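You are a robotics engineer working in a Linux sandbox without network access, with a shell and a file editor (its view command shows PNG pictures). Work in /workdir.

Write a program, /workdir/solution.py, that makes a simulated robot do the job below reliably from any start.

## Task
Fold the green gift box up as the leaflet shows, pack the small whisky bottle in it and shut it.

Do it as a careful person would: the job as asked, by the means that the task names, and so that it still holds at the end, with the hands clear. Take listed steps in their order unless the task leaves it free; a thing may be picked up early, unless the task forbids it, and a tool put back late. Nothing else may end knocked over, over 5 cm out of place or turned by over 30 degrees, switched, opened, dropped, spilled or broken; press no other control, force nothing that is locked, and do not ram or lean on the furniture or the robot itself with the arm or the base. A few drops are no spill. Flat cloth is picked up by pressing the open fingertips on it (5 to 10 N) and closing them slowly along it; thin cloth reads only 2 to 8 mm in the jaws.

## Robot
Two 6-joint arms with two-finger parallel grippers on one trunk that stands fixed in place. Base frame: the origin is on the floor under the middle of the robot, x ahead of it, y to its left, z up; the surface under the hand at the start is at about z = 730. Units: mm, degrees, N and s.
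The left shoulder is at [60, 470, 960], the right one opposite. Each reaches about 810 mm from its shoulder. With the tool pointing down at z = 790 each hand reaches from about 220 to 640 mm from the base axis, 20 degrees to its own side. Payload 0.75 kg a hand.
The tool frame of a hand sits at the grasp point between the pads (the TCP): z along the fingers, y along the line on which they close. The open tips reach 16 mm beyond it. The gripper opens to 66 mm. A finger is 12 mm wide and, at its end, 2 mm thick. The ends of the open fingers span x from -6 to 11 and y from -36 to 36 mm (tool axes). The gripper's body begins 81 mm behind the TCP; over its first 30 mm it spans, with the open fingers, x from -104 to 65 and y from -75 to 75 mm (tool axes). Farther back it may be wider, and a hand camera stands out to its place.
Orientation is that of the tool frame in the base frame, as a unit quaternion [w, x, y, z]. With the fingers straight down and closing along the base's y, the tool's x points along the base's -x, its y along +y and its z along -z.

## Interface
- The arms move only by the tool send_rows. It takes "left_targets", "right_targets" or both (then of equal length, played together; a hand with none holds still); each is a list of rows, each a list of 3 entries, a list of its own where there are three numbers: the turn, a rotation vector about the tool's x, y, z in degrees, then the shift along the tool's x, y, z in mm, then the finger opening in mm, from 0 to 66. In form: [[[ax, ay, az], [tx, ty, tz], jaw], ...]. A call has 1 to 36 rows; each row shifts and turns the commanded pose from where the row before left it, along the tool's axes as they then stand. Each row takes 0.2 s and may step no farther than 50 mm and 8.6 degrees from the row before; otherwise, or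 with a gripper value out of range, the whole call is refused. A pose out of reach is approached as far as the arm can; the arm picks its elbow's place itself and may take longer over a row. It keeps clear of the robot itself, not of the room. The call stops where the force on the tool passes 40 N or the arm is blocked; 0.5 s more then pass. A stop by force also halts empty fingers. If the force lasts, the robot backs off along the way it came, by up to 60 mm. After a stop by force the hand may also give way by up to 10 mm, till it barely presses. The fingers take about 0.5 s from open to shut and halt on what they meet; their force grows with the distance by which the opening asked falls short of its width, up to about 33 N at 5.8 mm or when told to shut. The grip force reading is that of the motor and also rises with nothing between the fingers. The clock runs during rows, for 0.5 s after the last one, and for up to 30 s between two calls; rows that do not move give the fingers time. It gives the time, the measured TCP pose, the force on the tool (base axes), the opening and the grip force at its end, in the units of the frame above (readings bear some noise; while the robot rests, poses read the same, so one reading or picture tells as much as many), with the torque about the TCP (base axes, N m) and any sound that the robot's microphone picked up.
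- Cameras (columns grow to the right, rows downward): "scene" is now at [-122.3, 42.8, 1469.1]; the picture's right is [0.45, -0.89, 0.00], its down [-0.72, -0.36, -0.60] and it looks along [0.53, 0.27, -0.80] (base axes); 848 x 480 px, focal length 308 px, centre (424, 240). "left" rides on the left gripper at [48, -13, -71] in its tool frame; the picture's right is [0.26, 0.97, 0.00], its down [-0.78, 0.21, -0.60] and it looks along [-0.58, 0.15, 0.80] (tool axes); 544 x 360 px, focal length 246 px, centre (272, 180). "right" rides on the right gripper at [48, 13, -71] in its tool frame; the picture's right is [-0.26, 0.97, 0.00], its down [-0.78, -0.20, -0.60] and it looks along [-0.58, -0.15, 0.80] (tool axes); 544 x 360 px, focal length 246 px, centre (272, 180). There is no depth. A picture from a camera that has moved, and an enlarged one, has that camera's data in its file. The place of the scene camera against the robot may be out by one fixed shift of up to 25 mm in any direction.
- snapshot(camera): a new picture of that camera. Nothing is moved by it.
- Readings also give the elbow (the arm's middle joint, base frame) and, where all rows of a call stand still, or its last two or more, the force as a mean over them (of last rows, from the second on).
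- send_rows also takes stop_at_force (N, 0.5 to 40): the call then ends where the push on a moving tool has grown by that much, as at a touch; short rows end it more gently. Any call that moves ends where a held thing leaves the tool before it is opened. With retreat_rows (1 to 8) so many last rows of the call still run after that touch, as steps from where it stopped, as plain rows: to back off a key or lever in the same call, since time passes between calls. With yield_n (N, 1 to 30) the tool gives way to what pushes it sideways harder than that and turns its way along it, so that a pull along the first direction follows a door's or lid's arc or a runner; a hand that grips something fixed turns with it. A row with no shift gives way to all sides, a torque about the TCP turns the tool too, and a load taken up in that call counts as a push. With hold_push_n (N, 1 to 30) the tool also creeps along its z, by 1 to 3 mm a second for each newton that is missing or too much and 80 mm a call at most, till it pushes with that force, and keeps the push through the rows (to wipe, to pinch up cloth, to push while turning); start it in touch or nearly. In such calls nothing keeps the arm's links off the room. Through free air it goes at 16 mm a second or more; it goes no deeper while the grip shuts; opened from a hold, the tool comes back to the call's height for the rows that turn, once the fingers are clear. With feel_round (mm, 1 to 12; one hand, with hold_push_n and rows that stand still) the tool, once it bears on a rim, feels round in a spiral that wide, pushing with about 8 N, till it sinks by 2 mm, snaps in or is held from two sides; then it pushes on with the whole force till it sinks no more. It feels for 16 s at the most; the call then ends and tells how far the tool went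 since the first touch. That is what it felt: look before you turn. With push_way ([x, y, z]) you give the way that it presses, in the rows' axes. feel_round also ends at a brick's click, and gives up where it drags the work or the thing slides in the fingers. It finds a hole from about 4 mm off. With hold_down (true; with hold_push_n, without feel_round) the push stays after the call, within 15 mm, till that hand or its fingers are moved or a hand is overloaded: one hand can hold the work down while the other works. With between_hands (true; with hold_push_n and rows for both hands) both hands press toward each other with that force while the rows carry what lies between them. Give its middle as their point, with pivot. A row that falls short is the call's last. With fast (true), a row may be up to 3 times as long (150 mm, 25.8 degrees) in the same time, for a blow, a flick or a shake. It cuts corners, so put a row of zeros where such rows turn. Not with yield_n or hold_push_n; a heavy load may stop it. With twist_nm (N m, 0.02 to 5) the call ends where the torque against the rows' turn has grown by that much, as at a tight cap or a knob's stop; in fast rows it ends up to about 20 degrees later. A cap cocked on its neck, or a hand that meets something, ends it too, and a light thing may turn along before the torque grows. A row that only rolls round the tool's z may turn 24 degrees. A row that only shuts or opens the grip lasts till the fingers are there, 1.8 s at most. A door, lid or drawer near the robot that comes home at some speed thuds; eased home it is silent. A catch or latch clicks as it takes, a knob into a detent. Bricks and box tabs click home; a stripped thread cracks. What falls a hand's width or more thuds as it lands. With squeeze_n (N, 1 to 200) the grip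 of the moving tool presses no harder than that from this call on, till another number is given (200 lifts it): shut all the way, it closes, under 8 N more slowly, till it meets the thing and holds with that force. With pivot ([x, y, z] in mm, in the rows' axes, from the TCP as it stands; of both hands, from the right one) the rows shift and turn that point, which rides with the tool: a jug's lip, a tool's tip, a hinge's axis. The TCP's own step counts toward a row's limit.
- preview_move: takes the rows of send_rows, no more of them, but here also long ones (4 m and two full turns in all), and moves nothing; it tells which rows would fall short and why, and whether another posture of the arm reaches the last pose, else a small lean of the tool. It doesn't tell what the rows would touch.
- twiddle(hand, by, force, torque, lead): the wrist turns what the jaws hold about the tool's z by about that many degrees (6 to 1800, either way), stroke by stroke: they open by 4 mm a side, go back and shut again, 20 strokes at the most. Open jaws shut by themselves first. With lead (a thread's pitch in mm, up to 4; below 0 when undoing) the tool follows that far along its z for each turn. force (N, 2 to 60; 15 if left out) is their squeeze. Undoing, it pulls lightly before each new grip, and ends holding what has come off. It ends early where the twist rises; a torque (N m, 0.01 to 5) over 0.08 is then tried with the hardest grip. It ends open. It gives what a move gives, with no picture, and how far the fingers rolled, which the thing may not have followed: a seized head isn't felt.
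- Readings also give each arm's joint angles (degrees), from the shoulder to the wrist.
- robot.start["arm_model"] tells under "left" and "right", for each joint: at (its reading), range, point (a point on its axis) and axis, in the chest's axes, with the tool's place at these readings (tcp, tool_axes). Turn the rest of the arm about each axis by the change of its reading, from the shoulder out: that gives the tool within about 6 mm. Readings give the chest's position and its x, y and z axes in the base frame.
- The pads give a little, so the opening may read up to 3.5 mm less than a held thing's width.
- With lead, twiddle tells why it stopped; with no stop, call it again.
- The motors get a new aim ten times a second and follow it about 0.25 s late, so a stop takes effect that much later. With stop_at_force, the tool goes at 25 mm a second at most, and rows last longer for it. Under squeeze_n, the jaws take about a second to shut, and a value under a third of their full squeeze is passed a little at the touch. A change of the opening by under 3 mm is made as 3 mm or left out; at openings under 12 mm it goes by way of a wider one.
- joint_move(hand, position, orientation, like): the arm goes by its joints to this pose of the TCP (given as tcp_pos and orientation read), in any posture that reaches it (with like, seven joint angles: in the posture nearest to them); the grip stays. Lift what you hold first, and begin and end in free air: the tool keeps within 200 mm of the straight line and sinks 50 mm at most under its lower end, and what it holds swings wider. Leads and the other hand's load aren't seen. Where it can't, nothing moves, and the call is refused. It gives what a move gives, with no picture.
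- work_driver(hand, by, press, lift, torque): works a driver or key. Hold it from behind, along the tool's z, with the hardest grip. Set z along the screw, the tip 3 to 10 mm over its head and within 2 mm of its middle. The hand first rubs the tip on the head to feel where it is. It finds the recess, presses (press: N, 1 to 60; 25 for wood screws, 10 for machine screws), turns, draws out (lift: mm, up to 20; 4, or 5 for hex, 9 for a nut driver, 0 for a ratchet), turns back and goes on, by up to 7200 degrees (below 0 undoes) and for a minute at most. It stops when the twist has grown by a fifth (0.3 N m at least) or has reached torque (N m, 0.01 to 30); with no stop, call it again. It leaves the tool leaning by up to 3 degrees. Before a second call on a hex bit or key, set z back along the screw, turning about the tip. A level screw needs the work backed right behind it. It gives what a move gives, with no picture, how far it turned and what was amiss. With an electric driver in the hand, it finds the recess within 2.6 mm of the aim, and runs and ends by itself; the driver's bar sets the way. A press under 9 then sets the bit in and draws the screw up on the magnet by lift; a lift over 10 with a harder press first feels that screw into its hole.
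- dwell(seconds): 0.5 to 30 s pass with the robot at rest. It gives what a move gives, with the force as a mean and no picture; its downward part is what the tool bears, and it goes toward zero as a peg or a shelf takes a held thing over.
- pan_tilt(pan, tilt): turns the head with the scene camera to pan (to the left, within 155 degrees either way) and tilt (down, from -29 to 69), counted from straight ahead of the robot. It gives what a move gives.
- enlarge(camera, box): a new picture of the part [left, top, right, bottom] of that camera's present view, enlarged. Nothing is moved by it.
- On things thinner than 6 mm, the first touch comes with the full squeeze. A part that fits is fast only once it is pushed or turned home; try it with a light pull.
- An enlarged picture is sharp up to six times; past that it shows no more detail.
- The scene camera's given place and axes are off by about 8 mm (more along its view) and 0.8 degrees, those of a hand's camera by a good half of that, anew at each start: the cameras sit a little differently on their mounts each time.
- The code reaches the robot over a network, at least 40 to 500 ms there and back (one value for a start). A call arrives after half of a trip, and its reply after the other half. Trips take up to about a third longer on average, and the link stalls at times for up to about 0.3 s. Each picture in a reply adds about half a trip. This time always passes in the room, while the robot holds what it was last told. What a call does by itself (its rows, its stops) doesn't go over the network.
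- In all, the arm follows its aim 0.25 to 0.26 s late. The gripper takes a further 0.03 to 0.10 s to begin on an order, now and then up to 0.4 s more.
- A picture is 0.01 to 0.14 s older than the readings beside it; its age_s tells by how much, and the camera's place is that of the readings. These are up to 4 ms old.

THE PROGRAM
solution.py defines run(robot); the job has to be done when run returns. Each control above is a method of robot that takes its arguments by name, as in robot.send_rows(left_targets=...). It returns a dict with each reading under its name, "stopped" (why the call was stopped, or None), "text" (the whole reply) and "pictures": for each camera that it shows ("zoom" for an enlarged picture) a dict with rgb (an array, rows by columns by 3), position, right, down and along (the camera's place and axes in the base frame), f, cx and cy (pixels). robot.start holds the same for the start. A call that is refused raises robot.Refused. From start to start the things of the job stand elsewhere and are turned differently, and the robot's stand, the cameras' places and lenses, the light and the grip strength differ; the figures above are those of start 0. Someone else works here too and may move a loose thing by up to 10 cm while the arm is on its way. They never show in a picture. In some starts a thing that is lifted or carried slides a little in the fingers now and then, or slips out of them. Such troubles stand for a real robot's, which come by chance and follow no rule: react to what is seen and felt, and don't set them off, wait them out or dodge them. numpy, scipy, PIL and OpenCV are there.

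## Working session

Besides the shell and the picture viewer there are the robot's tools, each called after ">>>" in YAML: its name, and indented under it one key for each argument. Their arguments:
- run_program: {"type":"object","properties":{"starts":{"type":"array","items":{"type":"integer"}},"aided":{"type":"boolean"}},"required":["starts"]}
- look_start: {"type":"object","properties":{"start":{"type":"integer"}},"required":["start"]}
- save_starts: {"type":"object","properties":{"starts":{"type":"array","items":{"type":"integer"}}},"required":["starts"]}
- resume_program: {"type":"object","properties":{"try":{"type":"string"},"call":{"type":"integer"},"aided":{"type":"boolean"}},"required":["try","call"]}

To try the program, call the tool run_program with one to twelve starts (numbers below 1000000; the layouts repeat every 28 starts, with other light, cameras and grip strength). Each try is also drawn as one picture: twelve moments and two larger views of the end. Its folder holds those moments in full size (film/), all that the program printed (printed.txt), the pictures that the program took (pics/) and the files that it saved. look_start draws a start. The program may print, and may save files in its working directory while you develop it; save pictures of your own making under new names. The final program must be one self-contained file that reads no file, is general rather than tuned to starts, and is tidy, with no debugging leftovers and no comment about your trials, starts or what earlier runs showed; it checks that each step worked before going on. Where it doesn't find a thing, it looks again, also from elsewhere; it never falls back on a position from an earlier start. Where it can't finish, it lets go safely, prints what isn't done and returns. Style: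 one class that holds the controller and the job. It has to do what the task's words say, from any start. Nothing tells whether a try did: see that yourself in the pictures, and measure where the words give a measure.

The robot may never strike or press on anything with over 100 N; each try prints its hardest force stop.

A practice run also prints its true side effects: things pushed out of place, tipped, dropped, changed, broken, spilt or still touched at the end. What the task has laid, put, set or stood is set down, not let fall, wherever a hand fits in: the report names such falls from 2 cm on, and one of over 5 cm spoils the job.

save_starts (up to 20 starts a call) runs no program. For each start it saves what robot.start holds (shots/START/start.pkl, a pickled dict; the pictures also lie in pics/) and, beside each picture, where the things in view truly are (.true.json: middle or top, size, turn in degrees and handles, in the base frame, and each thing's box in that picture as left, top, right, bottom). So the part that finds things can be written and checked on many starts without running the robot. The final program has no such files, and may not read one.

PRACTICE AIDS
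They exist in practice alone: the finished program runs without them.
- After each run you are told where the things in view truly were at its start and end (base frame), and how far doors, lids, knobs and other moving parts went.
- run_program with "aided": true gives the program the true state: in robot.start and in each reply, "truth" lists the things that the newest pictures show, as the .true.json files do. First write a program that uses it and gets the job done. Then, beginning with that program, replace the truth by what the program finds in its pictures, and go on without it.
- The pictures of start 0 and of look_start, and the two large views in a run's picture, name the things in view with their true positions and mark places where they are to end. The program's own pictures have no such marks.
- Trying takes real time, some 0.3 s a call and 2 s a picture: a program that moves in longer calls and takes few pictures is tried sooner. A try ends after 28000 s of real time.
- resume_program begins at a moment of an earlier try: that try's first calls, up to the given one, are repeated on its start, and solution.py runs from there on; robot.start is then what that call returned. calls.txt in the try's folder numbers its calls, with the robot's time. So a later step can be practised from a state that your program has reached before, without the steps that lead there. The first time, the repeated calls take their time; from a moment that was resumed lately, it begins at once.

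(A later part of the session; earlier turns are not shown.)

```bash
cd /workdir && for s in 18 14 27; do echo "--- $s"; awk '/== the right side wall 0/,/== the right side wall 2/' runs/056_start$s/log.txt | cut -c1-170 | tr -s ' ' | head -48; done
```

```text
--- 18
#296 == the right side wall 0
#300 set_jaw pinch front=89 l at [-14.2 -50.1 15. ] miss [0.8 0.8 1.2] E [-0.2 -0.2 -0.6] w 0.9
#301 go roll_side back=80 front=66 l at [-15.3 -51.8 57.1] miss [-0.3 -0.9 -0.7] E [0.3 0.3 0.2] w 0.9
#305 go roll_side r at [161.4 -0.4 3.4] miss [ 5.7 4.6 -0.7] E [-4.2 0.8 -2.4] w 0.0
#306 go roll_side front=90 ri=9 rt=9 l at [-18.4 -50.4 14.7] miss [-3.4 0.4 0.9] E [ 5.5 2.5 -8. ] w 0.9
#307 roll_side rbe=89 rfe=89 ri=83 ro=88 rt=70 r at [71.4 -7.2 16.2] miss [-0.6 -2.2 0.2] E [-0.5 0.9 -1.8] w 27.6
#308 go roll_side r at [70.9 -7. 19. ] miss [-2.1 -2. 1. ] E [ 0.1 0.6 -0.8] w 23.7
#309 roll_side ri=110 r at [77.4 -4.2 20.5] miss [-0.6 0.8 2.5] E [-0.5 0.4 -1.8] w 5.3
#310 roll_side ri=107 rt=73 r at [77.8 -5.1 9.5] miss [-0.2 -0.1 0.5] E [ -0.2 0.2 -10.4] w 6.2
#311 roll_side ri=95 rt=60 r at [70.3 -5.2 13.7] miss [-2.7 -0.2 1.7] E [ 0.8 -0.2 -0.4] w 24.4
#312 go roll_side r at [71.8 -5.4 17.6] miss [-1.2 -0.4 -0.4] E [ 0.8 -0.4 0.8] w 24.4
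#313 roll_side ri=113 rt=67 r at [78.4 -3.6 19.7] miss [0.4 1.4 1.7] E [-0.6 0.2 -1.3] w 5.3
#314 roll_side ri=111 rt=70 r at [78.8 -5.3 10.5] miss [ 0.8 -0.3 1.5] E [ -1.3 1.1 -15.9] w 5.8
#315 roll_side ri=96 rt=58 r at [70.7 -7.4 13.4] miss [-2.3 -2.4 1.4] E [-0.1 0.9 -1.3] w 24.4
#316 go roll_side ri=98 r at [73. -7.4 17.7] miss [ 0. -2.4 -0.3] E [-0.8 1. -0.7] w 24.4
#317 roll_side ri=116 ro=90 rt=64 r at [77.5 -4.8 18. ] miss [-0.5 0.2 -0. ] E [ 0.5 -0.3 0.4] w 5.3
#318 roll_side ri=113 rt=67 r at [78.1 -6.2 8.7] miss [ 0.1 -1.2 -0.3] E [ -0.3 0.5 -18.2] w 5.8
#319 roll_side ri=98 rt=57 r at [70.3 -7.1 13.6] miss [-2.7 -2.1 1.6] E [ 0.2 0.7 -1.1] w 24.4
#320 go roll_side ri=100 r at [72.1 -7.3 15.8] miss [-0.9 -2.3 -2.2] E [ 0.7 -0.1 1.5] w 24.4
#321 roll_side ri=115 rt=65 r at [77.3 -6.4 16.3] miss [-0.7 -1.4 -1.7] E [ 0.7 -0.3 1.4] w 5.3
#322 roll_side ri=113 rt=67 r at [77.9 -6.5 9. ] miss [-0.1 -1.5 0. ] E [ -0.5 0.7 -14.6] w 5.8
#323 roll_side ri=98 rt=58 r at [72. -6.9 14.8] miss [-1. -1.9 2.8] E [-1.4 1.7 -2.9] w 24.4
#326 set_jaw release rbe=86 rfe=86 ri=68 ro=52 rt=40 l at [-14.1 -47.8 14. ] miss [0.9 3.1 0.2] E [-3.1 -2.3 2.6] w 26.0
#331 box [399.3 66.7 -91.4] err [ 4. -3.5 -0.5] ro:52/nan rt:29/40 ri:85/nan | 
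#331 == the right side wall 1
#336 set_jaw pinch l at [-15.1 -50.3 15.9] miss [-0.1 0.6 2.1] E [ 2.1 1. -3.1] w 0.9
#340 go roll_side l at [-16.5 -50.6 14.7] miss [-1.5 0.3 0.9] E [ 3. 1.4 -6. ] w 0.9
#341 roll_side rbe=89 rfe=89 ri=105 ro=88 rt=49 r at [70.6 -8.4 15. ] miss [-1.4 -3.4 -1. ] E [ 0. 0.8 -0.9] w 26.0
#342 go roll_side ri=103 r at [71. -6.6 19.4] miss [-2. -1.6 1.4] E [ 0. 0.6 -1. ] w 23.0
#343 roll_side ri=118 ro=90 rt=62 r at [76. -5.3 19.4] miss [-2. -0.3 1.4] E [ 0.5 -0. -0.5] w 5.3
#344 roll_side r at [76.4 -5.3 9.1] miss [-1.6 -0.3 0.1] E [ 0.9 -0.5 -9.4] w 6.0
#345 roll_side ri=100 rt=59 r at [71.4 -4.9 12.7] miss [-1.6 0.1 0.7] E [ 0.8 -0.4 0.2] w 24.4
#346 go roll_side rt=56 r at [72.3 -6.1 18.4] miss [-0.7 -1.1 0.4] E [-0.2 0.5 -0.5] w 24.4
#347 roll_side ri=117 rt=63 r at [75.9 -6. 18.5] miss [-2.1 -1. 0.5] E [ 0.7 -0.1 0.1] w 5.3
#348 roll_side r at [76.5 -6.7 7.5] miss [-1.5 -1.7 -1.5] E [ 1.1 -0.4 -12.5] w 6.0
#349 roll_side ri=103 rt=59 r at [73. -7. 11.1] miss [-0. -2. -0.9] E [-0.4 0.6 -0. ] w 24.4
#350 go roll_side ri=100 r at [71.2 -7. 17.5] miss [-1.8 -2. -0.5] E [0.6 0.1 0.5] w 24.4
#351 roll_side ri=116 rt=64 r at [74.5 -5. 19.1] miss [-3.5 -0. 1.1] E [ 1.7 -0.9 0.6] w 5.3
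#352 roll_side ri=113 rt=67 r at [75. -5.4 8.5] miss [-3. -0.4 -0.5] E [ 2. -1.2 -16.2] w 5.8
#353 roll_side ri=101 rt=59 r at [70.9 -6.3 11.7] miss [-2.1 -1.3 -0.3] E [ 1. -0.3 0.7] w 24.4
#354 go roll_side ri=104 r at [72.5 -8.3 13.6] miss [-0.5 -3.3 -4.4] E [ 1.2 -0.4 3. ] w 24.4
#355 roll_side ri=117 rt=63 r at [75.3 -8.3 14.1] miss [-2.7 -3.3 -3.9] E [ 2.3 -1. 3.6] w 5.3
#356 roll_side ri=114 rt=66 r at [75.3 -8.4 6.6] miss [-2.7 -3.4 -2.4] E [ 1.6 -0.4 -11.8] w 5.8
#357 roll_side ri=102 rt=58 r at [70.8 -6.6 11.5] miss [-2.2 -1.6 -0.5] E [ 1. -0.3 0.9] w 24.4
#360 set_jaw release rbe=86 rfe=86 ri=69 ro=52 rt=40 l at [-18.3 -51.9 11.8] miss [-3.3 -1. -2. ] E [ 3. 1.5 -1. ] w 26.0
#365 box [402.1 70.4 -90.7] err [ 3.9 -3.5 -0.8] ro:52/nan rt:32/40 ri:83/nan | 
#365 == the right side wall 2
--- 14
#315 == the right side wall 0
#315 == placing the box 0
#321 set_jaw pinch front=90 r at [ 15.6 -50.3 13.2] miss [ 0.6 -0.8 -0.5] E [-1. 0.6 -0.5] w 0.8
#322 slide_box r at [ 13.6 -49.3 15.7] miss [-1.4 0.2 1.9] E [ 0.1 0.1 -1.2] w 0.8
#323 set_jaw release r at [ 14.2 -49.3 14.9] miss [-0.8 0.3 1.2] E [ 0.1 -0. -0.7] w 25.7
#326 box [390.3 -31.1 -90.2] err [-1.7 -0.9 -0.2] | 
#330 set_jaw pinch l at [-14.7 -48.7 14.5] miss [0.3 0.9 0.8] E [-0.3 -0.3 -0.2] w 0.8
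#331 go roll_side front=65 l at [-14.9 -49.4 57. ] miss [ 0.1 0.2 -0.7] E [-1.1 -0.5 1.1] w 0.8
#333 go roll_side r at [161.5 -3. 3.3] miss [ 5.8 2. -0.7] E [-4.4 1.4 -2.8] w 0.0
#334 go roll_side front=90 ri=8 ro=4 rt=8 l at [-16.8 -49.9 14.5] miss [-1.8 -0.3 0.7] E [ 4.4 1.9 -6.4] w 0.8
#335 roll_side rfe=89 ri=86 ro=88 rt=63 r at [69.7 -7.2 16.3] miss [-2.3 -2.2 0.3] E [ 0.2 0.8 -1.6] w 27.6
#336 go roll_side ri=92 r at [71.8 -6.7 16.9] miss [-1.2 -1.7 -1.1] E [0.5 0.1 1. ] w 22.1
#337 roll_side ri=116 r at [78.8 -4.2 17.4] miss [ 0.8 0.8 -0.6] E [ 0.2 -0.7 1. ] w 5.1
#338 roll_side r at [79.2 -5.5 6.9] miss [ 1.2 -0.5 -2.1] E [ 0.2 -0.5 -8. ] w 6.1
#339 roll_side ri=102 rt=54 r at [72.6 -6.2 10.8] miss [-0.4 -1.2 -1.2] E [ 0.4 -0.1 1.2] w 24.2
#340 go roll_side rt=51 r at [71.5 -7. 17.3] miss [-1.5 -2. -0.7] E [0.4 0.3 0.6] w 24.2
#341 roll_side ri=119 ro=90 rt=60 r at [78.3 -3.9 17.8] miss [ 0.3 1.1 -0.2] E [ 0.4 -0.9 0.9] w 5.1
#342 roll_side r at [78.6 -5.7 7.5] miss [ 0.6 -0.7 -1.5] E [ 0.2 -0.2 -12.6] w 5.9
#343 roll_side ri=104 rt=53 r at [72.4 -7.5 11.2] miss [-0.6 -2.5 -0.8] E [-0.3 1.1 -0.2] w 24.3
#344 go roll_side rt=50 r at [71.3 -7.1 17.7] miss [-1.7 -2.1 -0.3] E [ 0.2 0.7 -0.1] w 24.3
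#345 roll_side ri=120 ro=90 rt=60 r at [78.4 -5.3 17.7] miss [ 0.4 -0.3 -0.3] E [-0.2 0.2 0. ] w 5.1
#346 roll_side r at [78.3 -5.7 9.1] miss [ 0.3 -0.7 0.1] E [ -0.5 0.7 -18.8] w 5.7
#347 roll_side ri=104 rt=53 r at [72.7 -5.7 11.3] miss [-0.3 -0.7 -0.7] E [ 0.3 -0.1 0.8] w 24.2
#348 go roll_side ri=102 rt=51 r at [70.7 -6.1 17.6] miss [-2.3 -1.1 -0.4] E [ 1.1 -0.5 1.2] w 24.3
#349 roll_side ri=120 ro=90 rt=60 r at [77.6 -4.4 17.8] miss [-0.4 0.6 -0.2] E [ 0.6 -0.8 1. ] w 5.1
#350 roll_side r at [77.9 -5.6 10.2] miss [-0.1 -0.6 1.2] E [ -0.9 1.2 -16.1] w 5.7
#351 roll_side ri=104 rt=53 r at [71.5 -6.2 12.9] miss [-1.5 -1.2 0.9] E [-0.1 0.9 -1.2] w 24.3
#354 set_jaw release rfe=87 ri=71 ro=52 rt=34 l at [-13.6 -49.7 12.5] miss [ 1.4 -0.1 -1.3] E [-4. -1.7 3.4] w 25.7
#359 box [398.5 -30.4 -89.9] err [-0.5 -1. 0.1] ro:53/52 rt:20/34 ri:95/71 | 
#359 == the right side wall 1
#364 set_jaw pinch l at [-14.7 -49.3 14.2] miss [0.3 0.2 0.5] E [-0. -0. -0.3] w 0.8
#368 go roll_side l at [-15.1 -49.1 14.1] miss [-0.1 0.4 0.4] E [ 0.2 0. -3.3] w 0.8
#369 roll_side rfe=89 ri=108 ro=88 rt=46 r at [71.8 -8.1 13.7] miss [-0.2 -3.1 -2.3] E [0. 0.8 0.2] w 25.2
#370 go roll_side ri=106 r at [70.8 -6.7 18.1] miss [-2.2 -1.7 0.1] E [ 0.4 0.5 -0.1] w 25.2
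#371 roll_side ri=122 ro=90 rt=58 r at [76.7 -3.8 18.1] miss [-1.3 1.2 0.1] E [ 1.2 -1.4 1.4] w 4.9
#372 roll_side ri=120 rt=60 r at [76.8 -5.1 7.8] miss [-1.2 -0.1 -1.2] E [ 1.3 -1.4 -7.6] w 6.0
#373 roll_side ri=108 rt=53 r at [73.6 -6.5 9. ] miss [ 0.6 -1.5 -3. ] E [ 0.6 -0.6 2.8] w 24.2
#374 go roll_side ri=104 rt=50 r at [71.5 -4.5 18.6] miss [-1.5 0.5 0.6] E [ 0.8 -0.7 0.3] w 24.2
#375 roll_side ri=121 rt=59 r at [76.2 -3.7 19.2] miss [-1.8 1.3 1.2] E [ 0.9 -1. 0.1] w 5.1
#376 roll_side r at [76.5 -5.9 8.5] miss [-1.5 -0.9 -0.5] E [ 0.7 -0.3 -13. ] w 5.9
#377 roll_side ri=106 rt=52 r at [70.4 -5.5 11.7] miss [-2.6 -0.5 -0.3] E [ 1.5 -1. 1.5] w 24.2
#378 go roll_side r at [69.9 -4.9 18. ] miss [-3.1 0.1 -0. ] E [ 1.8 -1.4 1.8] w 24.2
#379 roll_side ri=122 ro=90 rt=58 r at [75.6 -4.1 18.4] miss [-2.4 0.9 0.4] E [ 1.6 -1.5 1.4] w 4.9
#380 roll_side r at [75.6 -4.2 11.4] miss [-2.4 0.8 2.4] E [ 0.3 0. -19.7] w 5.7
#381 roll_side ri=107 rt=53 r at [71.4 -5.4 10.7] miss [-1.6 -0.4 -1.3] E [ 1.5 -1.3 2.4] w 24.3
#382 go roll_side rt=50 r at [71.4 -5.5 18. ] miss [-1.6 -0.5 0. ] E [ 0.7 -0.3 0.5] w 24.3
#383 roll_side ri=122 rt=57 r at [75.3 -5. 18.4] miss [-2.7 -0. 0.4] E [ 1.3 -0.9 1. ] w 4.9
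#384 roll_side r at [75.6 -5.5 9.4] miss [-2.4 -0.5 0.4] E [ 0.9 -0.4 -13.6] w 5.7
--- 27
#480 == the right side wall 0
#485 set_jaw pinch front=90 l at [-15.6 -50.2 14. ] miss [-0.6 0.3 0.2] E [ 1. 0.4 -0.8] w 0.8
#486 go roll_side back=78 front=65 l at [-13.8 -50.1 57.9] miss [1.2 0.4 0.1] E [-2.1 -1. 1.3] w 0.8
#488 go roll_side r at [160.8 -1.2 3.2] miss [ 5. 3.8 -0.8] E [-2.7 -0.1 -1. ] w 0.0
#489 go roll_side front=90 ri=8 ro=3 rt=8 l at [-17.8 -50.4 13.6] miss [-2.8 0.2 -0.2] E [ 4.6 1.9 -6. ] w 0.8
#490 roll_side rbe=89 rfe=89 ri=95 ro=89 rt=61 r at [71.5 -7.1 16.1] miss [-0.5 -2.1 0.1] E [-0.7 1.4 -2.2] w 27.4
#491 go roll_side r at [71.7 -6.7 18.9] miss [-1.3 -1.7 0.9] E [-0.5 1.3 -1.7] w 24.3
#492 roll_side ri=120 r at [76.4 -5. 18.7] miss [-1.6 -0. 0.7] E [ 0.6 -0.3 -0.1] w 5.1
#493 roll_side r at [77.1 -5. 10. ] miss [-0.9 -0. 1. ] E [ -0.1 0.3 -11. ] w 6.1
#494 roll_side ri=105 rt=54 r at [72.1 -5.1 12.9] miss [-0.9 -0.1 0.9] E [-0. 0.3 -0.8] w 24.3
#495 go roll_side r at [71.9 -5.7 18.3] miss [-1.1 -0.7 0.3] E [ 0.2 0.2 -0.3] w 24.3
#496 roll_side ri=121 rt=59 r at [76.4 -4.9 19.2] miss [-1.6 0.1 1.2] E [ 0.3 -0. -0.7] w 5.1
#497 roll_side r at [76.7 -5.7 8.5] miss [-1.3 -0.7 -0.5] E [ 0.8 -0.4 -13. ] w 5.8
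#498 roll_side ri=107 rt=54 r at [72.8 -4.9 11.4] miss [-0.2 0.1 -0.6] E [ 0.4 -0.5 0.9] w 24.2
#499 go roll_side r at [72.4 -6. 17.8] miss [-0.6 -1. -0.2] E [ 0. 0.4 -0.1] w 24.2
#500 roll_side ri=121 rt=58 r at [76.6 -5.3 18.4] miss [-1.4 -0.3 0.4] E [ 0.5 -0.1 -0. ] w 5.1
#501 roll_side r at [76.7 -5.5 11.2] miss [-1.3 -0.5 2.2] E [ -0.7 1.3 -20.8] w 5.8
#502 roll_side ri=106 rt=53 r at [71.6 -5.4 13.4] miss [-1.4 -0.4 1.4] E [-0.1 0.6 -1.4] w 24.2
#503 go roll_side rt=51 r at [72.1 -6.1 18.1] miss [-0.9 -1.1 0.1] E [-0. 0.5 -0.4] w 24.3
#504 roll_side ri=123 rt=57 r at [76.5 -5.7 18.4] miss [-1.5 -0.7 0.4] E [ 0.3 0.1 -0.2] w 5.0
#505 roll_side r at [76.8 -6.2 8.7] miss [-1.2 -1.2 -0.3] E [ 0.3 0.2 -13.8] w 5.8
#506 roll_side ri=108 rt=52 r at [73. -6. 12.2] miss [ 0. -1. 0.2] E [-0.6 0.9 -1. ] w 24.3
#509 set_jaw release rbe=87 rfe=87 ri=73 ro=52 rt=34 l at [-14.5 -48.2 13.2] miss [ 0.5 2.3 -0.6] E [-3.3 -2. 2.7] w 25.8
#514 box [397.5 -24.7 -91.2] err [ 3.5 -0.6 -1.2] ro:52/52 rt:30/34 ri:85/73 | 
#514 == the right side wall 1
#518 set_jaw pinch l at [-14.4 -50.8 14.5] miss [ 0.6 -0.3 0.7] E [ 0.1 0.1 -0.5] w 0.8
#520 go roll_side l at [-14.8 -50.4 13.9] miss [0.2 0.2 0.1] E [-0.3 -0.2 -2.9] w 0.8
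#521 roll_side rbe=89 rfe=89 ri=105 ro=88 rt=47 r at [70.3 -6.6 16.1] miss [-1.7 -1.6 0.1] E [ 0.3 0.5 -1.2] w 25.9
#522 go roll_side ri=110 r at [72.3 -6.6 16.9] miss [-0.7 -1.6 -1.1] E [0.3 0.2 0.8] w 23.0
#523 roll_side ri=123 rt=57 r at [77.1 -4.8 17.1] miss [-0.9 0.2 -0.9] E [ 1.1 -1.1 1.8] w 5.0
#524 roll_side r at [77.6 -4.8 8.8] miss [-0.4 0.2 -0.2] E [ 0.4 -0.5 -9.4] w 5.9
#525 roll_side ri=107 rt=52 r at [72.7 -5.5 11.6] miss [-0.3 -0.5 -0.4] E [ 0.2 -0. 0.4] w 24.2
#526 go roll_side ri=105 rt=50 r at [71.5 -5.4 18.3] miss [-1.5 -0.4 0.3] E [ 0.6 -0.2 0.2] w 24.2
#527 roll_side ri=122 ro=90 rt=58 r at [76.3 -3.8 18.9] miss [-1.7 1.2 0.9] E [ 1. -1.1 0.5] w 5.0
#528 roll_side r at [76.6 -4. 10.9] miss [-1.4 1. 1.9] E [ 0.2 -0.1 -15.2] w 5.8
#529 roll_side ri=108 rt=52 r at [72. -5.4 13. ] miss [-1. -0.4 1. ] E [-0.1 0.5 -1. ] w 24.2
#530 go roll_side r at [73.4 -6.9 16.1] miss [ 0.4 -1.9 -1.9] E [0. 0.3 1.2] w 24.2
#531 roll_side ri=123 rt=56 r at [75.7 -6.1 17. ] miss [-2.3 -1.1 -1. ] E [ 1.4 -0.8 1.9] w 5.0
#532 roll_side r at [76.5 -6.7 10.8] miss [-1.5 -1.7 1.8] E [ -0.8 1.8 -20.7] w 5.6
#533 roll_side ri=107 rt=52 r at [71.7 -4.7 13.1] miss [-1.3 0.3 1.1] E [ 0.3 -0.1 -0.6] w 24.2
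#534 go roll_side r at [71.8 -5.5 17.5] miss [-1.2 -0.5 -0.5] E [ 0.8 -0.5 1. ] w 24.2
#535 roll_side ri=122 rt=58 r at [76.4 -4.7 18.2] miss [-1.6 0.3 0.2] E [ 0.9 -0.8 0.8] w 5.0
#536 roll_side r at [77. -5.4 9.6] miss [-1. -0.4 0.6] E [ 0.1 0.3 -14.6] w 5.8
#537 roll_side ri=107 rt=52 r at [71.7 -5.3 12.7] miss [-1.3 -0.3 0.7] E [ 0.2 0.1 -0.5] w 24.2
#540 set_jaw release rbe=87 rfe=87 ri=73 ro=52 rt=34 l at [-16.5 -44.9 12.4] miss [-1.5 5.6 -1.4] E [-3.3 -2.8 3.4] w 25.8
#545 box [405.4 -23.7 -90.5] err [ 3.4 -1.2 -0.5] ro:49/52 rt:47/34 ri:72/73 | 
#545 == the right side wall 2
```

```bash
cd /workdir && for s in 9 21; do echo "--- $s"; awk '/== the right side wall 0/,/== right wing 0/' runs/056_start$s/log.txt | cut -c1-170 | tr -s ' ' | grep -v "set_jaw\|go roll" | head -30; done
```

```text
--- 9
#314 == the right side wall 0
#324 roll_side rfe=90 ri=62 ro=90 rt=91 r at [70.5 -7.2 15.4] miss [-1.5 -2.2 -0.6] E [ 0.4 0.3 -0.7] w 27.0
#326 roll_side ri=108 rt=72 r at [76.3 -3.5 20.4] miss [-1.7 1.5 2.4] E [ 0.5 -0.4 -0.8] w 5.4
 !! 327 heard: click
#327 roll_side back=87 ri=91 rt=90 r at [76.5 -4.3 12. ] miss [-1.5 0.7 3. ] E [ -0.2 0.4 -11.9] w 6.2
#328 roll_side r at [72.4 -5.9 13.4] miss [-0.6 -0.9 1.4] E [-0.6 0.8 -1.4] w 24.3
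#336 box [400.6 72.5 -89.3] err [-1.9 1.4 0.5] ro:88/nan rt:42/nan ri:77/nan | 
#336 == the left side wall 0
#346 roll_side lbe=90 lfe=90 li=45 lo=91 lt=103 l at [-69.7 -6.6 16.8] miss [ 2.3 -1.6 0.8] E [-0.1 1. -2.3] w 27.0
#348 roll_side li=108 lt=72 l at [-77.7 -4.8 17.6] miss [ 0.3 0.2 -0.4] E [-0.5 -0.6 1. ] w 5.1
 !! 349 heard: click
#349 roll_side li=91 lt=90 l at [-77.9 -4.5 9.7] miss [0.1 0.5 0.7] E [ 0.2 0.1 -10.8] w 6.2
#350 roll_side l at [-72.5 -5.3 11.8] miss [ 0.5 -0.3 -0.2] E [-0.2 -0.1 0.3] w 24.3
#358 box [403.7 70.9 -89. ] err [-1.2 1.8 0.3] lo:89/89 lt:45/89 li:93/90 | 
#361 box [403.7 70.8 -89. ] err [-1.2 1.7 0.2] lid:-1/0 | 
#361 == right wing 0
--- 21
#357 == the right side wall 0
#372 roll_side rbe=90 rfe=90 ri=52 ro=90 rt=102 r at [71.3 -5.1 15.4] miss [-0.7 -0.1 -0.6] E [ 0.7 -0.6 0.2] w 26.0
#374 roll_side ri=107 rt=73 r at [76.7 -2.4 19.7] miss [-1.3 2.6 1.7] E [ 1. -1.5 0.1] w 5.3
 !! 375 heard: click
#375 roll_side ri=92 rt=89 r at [76.7 -2.8 11.7] miss [-1.3 2.2 2.7] E [ 0.2 -0.4 -11.8] w 6.2
#376 roll_side r at [73.4 -3.6 12.5] miss [0.4 1.4 0.5] E [ 0.1 -0.6 0. ] w 24.2
#384 box [398.9 -35.5 -90.4] err [ 2.9 -2.4 -0.4] ro:90/89 rt:50/88 ri:68/91 | 
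#384 == the left side wall 0
 !! stopped 391 stopped in row 26 (left hand): the force on the tool passed its limit at 46 N (the readings are from after the stop); the commanded pose is now the measu
the left side wall: stopped in row 26 (left hand): the force on the tool passed its limit at 46 N (the readings are from after the stop); the commanded pose is now the me
#400 box [396.3 -36.6 -90.9] err [ 3.3 -2.4 -0.9] lo:-1/nan lt:1/nan li:1/nan | 
#400 == the left side wall 1
#417 roll_side lbe=90 lfe=90 li=53 lo=90 lt=102 l at [-68.6 -11.3 12.3] miss [ 3.4 -6.3 -3.7] E [-1.3 0.5 1.5] w 27.3
#419 roll_side li=108 lt=72 l at [-74.4 -9.3 13. ] miss [ 3.6 -4.3 -5. ] E [-2.9 -1.5 5.1] w 5.3
 !! 420 heard: click
#420 roll_side li=92 lt=89 l at [-74.5 -8.6 9.3] miss [ 3.5 -3.6 0.3] E [ -0.4 1. -10.5] w 5.9
#421 roll_side l at [-76.5 -4.5 6.6] miss [-3.5 0.5 -5.4] E [-0.8 -1.6 4.4] w 23.9
#429 box [397. -39.1 -89.4] err [ 16.9 -0.8 -10.7] lo:89/nan lt:94/nan li:97/nan | 
#432 box [396.9 -39. -89.4] err [ 16.9 -0.7 -10.7] lid:-2/-0 | 
#432 == right wing 0
```

```bash
cd /workdir && for s in 9 12 14 18 21 27; do echo "--- $s"; awk '/== back 0/,/== the right side wall 0/' runs/056_start$s/log.txt | grep -oE "^#[0-9]+ [a-z_]+ [a-z_]*|back[=:][-0-9/nan]+|front[=:][-0-9/nan]+" | tr '\n' ' ' | sed 's/#/\n#/g' | grep -E "back[=:]|front[=:]" | tr '\n' ' '; echo; done; awk '/== back 0/,/== right front/' runs/056_start14/log.txt | grep -A12 "bend_back\|bear" | tail -18| cut -c1-170 | tr -s ' '
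```

```text
--- 9
#205 go lift_back front=81  #210 go lift_back front=94  #211 set_jaw lift_back front=88  #213 go press back=9  #224 box  back:40/40 front:91/88 back=40  #237 go bear back=150  #238 go bear back=152  #250 box  back:90/89 front:91/88  #269 fold_flap fold_ears front=84  #270 fold_flap fold_ears front=87  #278 fold_flap fold_ears back=85  #288 box  front:92/86 back:84/nan  #298 fold_flap fold_ears front=87  #305 fold_flap fold_ears back=83  #314 box  front:93/87 back:84/83  
--- 12
#283 set_jaw pinch front=90  #284 go lift_back front=81  #289 go lift_back front=95  #292 go press back=11  #303 box  back:43/nan front:97/nan  #308 go press back=41  #328 box  back:89/nan front:97/nan  #333 set_jaw pinch front=90  #348 fold_flap fold_ears front=87  #364 box  front:91/nan back:84/nan  #374 fold_flap fold_ears front=90  #382 fold_flap fold_ears back=86  #391 box  front:95/nan back:86/nan  
--- 14
#208 set_jaw pinch front=90  #209 go lift_back front=81  #214 go lift_back front=95  #215 set_jaw lift_back front=92  #217 go press back=11  #228 box  back:43/nan front:96/nan  #232 go press back=41  #251 box  back:84/nan front:96/nan  #265 fold_flap fold_ears front=88  #275 fold_flap fold_ears back=80  #276 fold_flap fold_ears back=82  #285 box  front:92/nan back:82/nan  #315 box  front:96/nan back:83/nan  
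--- 18
#181 set_jaw pinch front=90  #182 go lift_back front=80  #188 go lift_back front=95  #189 set_jaw lift_back front=88  #191 go press back=10  #202 box  back:41/40 front:90/88 back=40  #217 go bear back=146  #229 box  back:86/nan front:91/87  #240 fold_flap fold_ears front=84  #247 fold_flap fold_ears back=82  #248 fold_flap fold_ears back=86  #249 fold_flap fold_ears back=84  #257 box  front:89/85 back:85/nan  #262 set_jaw pinch front=89  #278 fold_flap fold_ears front=84  #287 fold_flap fold_ears back=86  #296 box  front:91/85 back:85/nan  
--- 21
#233 set_jaw pinch front=90  #234 go lift_back front=81  #241 go lift_back front=95  #244 go press back=11  #255 box  back:45/nan front:99/nan  #260 set_jaw pinch back=40 front=90  #276 go bear back=150  #277 go bear back=152  #278 go bear back=154  #289 box  back:92/nan front:92/nan  #322 fold_flap fold_ears back=84  #331 box  front:93/nan back:85/nan  #347 fold_flap fold_ears back=87  #357 box  front:95/nan back:88/nan  
--- 27
#368 set_jaw pinch front=90  #369 go lift_back front=81  #373 go lift_back front=95  #376 go press back=10  #387 box  back:42/nan front:98/nan  #393 go press back=41  #402 go bear back=146  #415 box  back:84/nan front:98/nan  #423 fold_flap fold_ears front=89  #424 fold_flap fold_ears front=86  #435 fold_flap fold_ears back=84  #444 box  front:90/nan back:83/nan  #449 set_jaw pinch front=90  #471 fold_flap fold_ears back=83  #480 box  front:92/nan back:83/nan  
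#237 bend_back back=143 lbe=-4 rbe=-4 rw=0 r at [37.4 20.9 20.6] miss [2.4 2.4 3.9] E [-2.6 -1.2 -9.8] w 0.0
#238 go bear lbe=-7 rbe=-7 r at [37.3 20.5 19.6] miss [2.3 2.1 2.9] E [ -2.1 -1.8 -10.2] w 0.0
#239 go bear r at [37.2 20.1 19.1] miss [2.2 1.6 2.4] E [ -2. -2.2 -10.8] w 0.0
#240 go bear lbe=-11 rbe=-11 r at [37.4 19.9 19. ] miss [2.4 1.4 2.3] E [ -2.1 -2.4 -11.7] w 0.0
#241 go bear lbe=-14 rbe=-14 r at [37.8 18.3 18.1] miss [ 2.8 -0.1 1.5] E [ -2.4 -2.2 -12.3] w 0.0
#242 go bear lbe=-16 rbe=-16 r at [37.8 18.2 18. ] miss [ 2.8 -0.3 1.4] E [ -2.4 -2.3 -12.6] w 0.0
#243 bend_back back=84 lbe=-3 rbe=-3 r at [61.6 72.8 49.6] miss [ 0.3 0. -2.3] E [ 0.6 -0.5 1.4] w 0.0
#251 box [395.5 -37.2 -92.5] err [-2.1 -0.9 0. ] back:84/nan lid:-0/1 front:96/nan lbe:-2/nan rbe:-2/-3 | 
#251 == right front ear and right back ear 0
```

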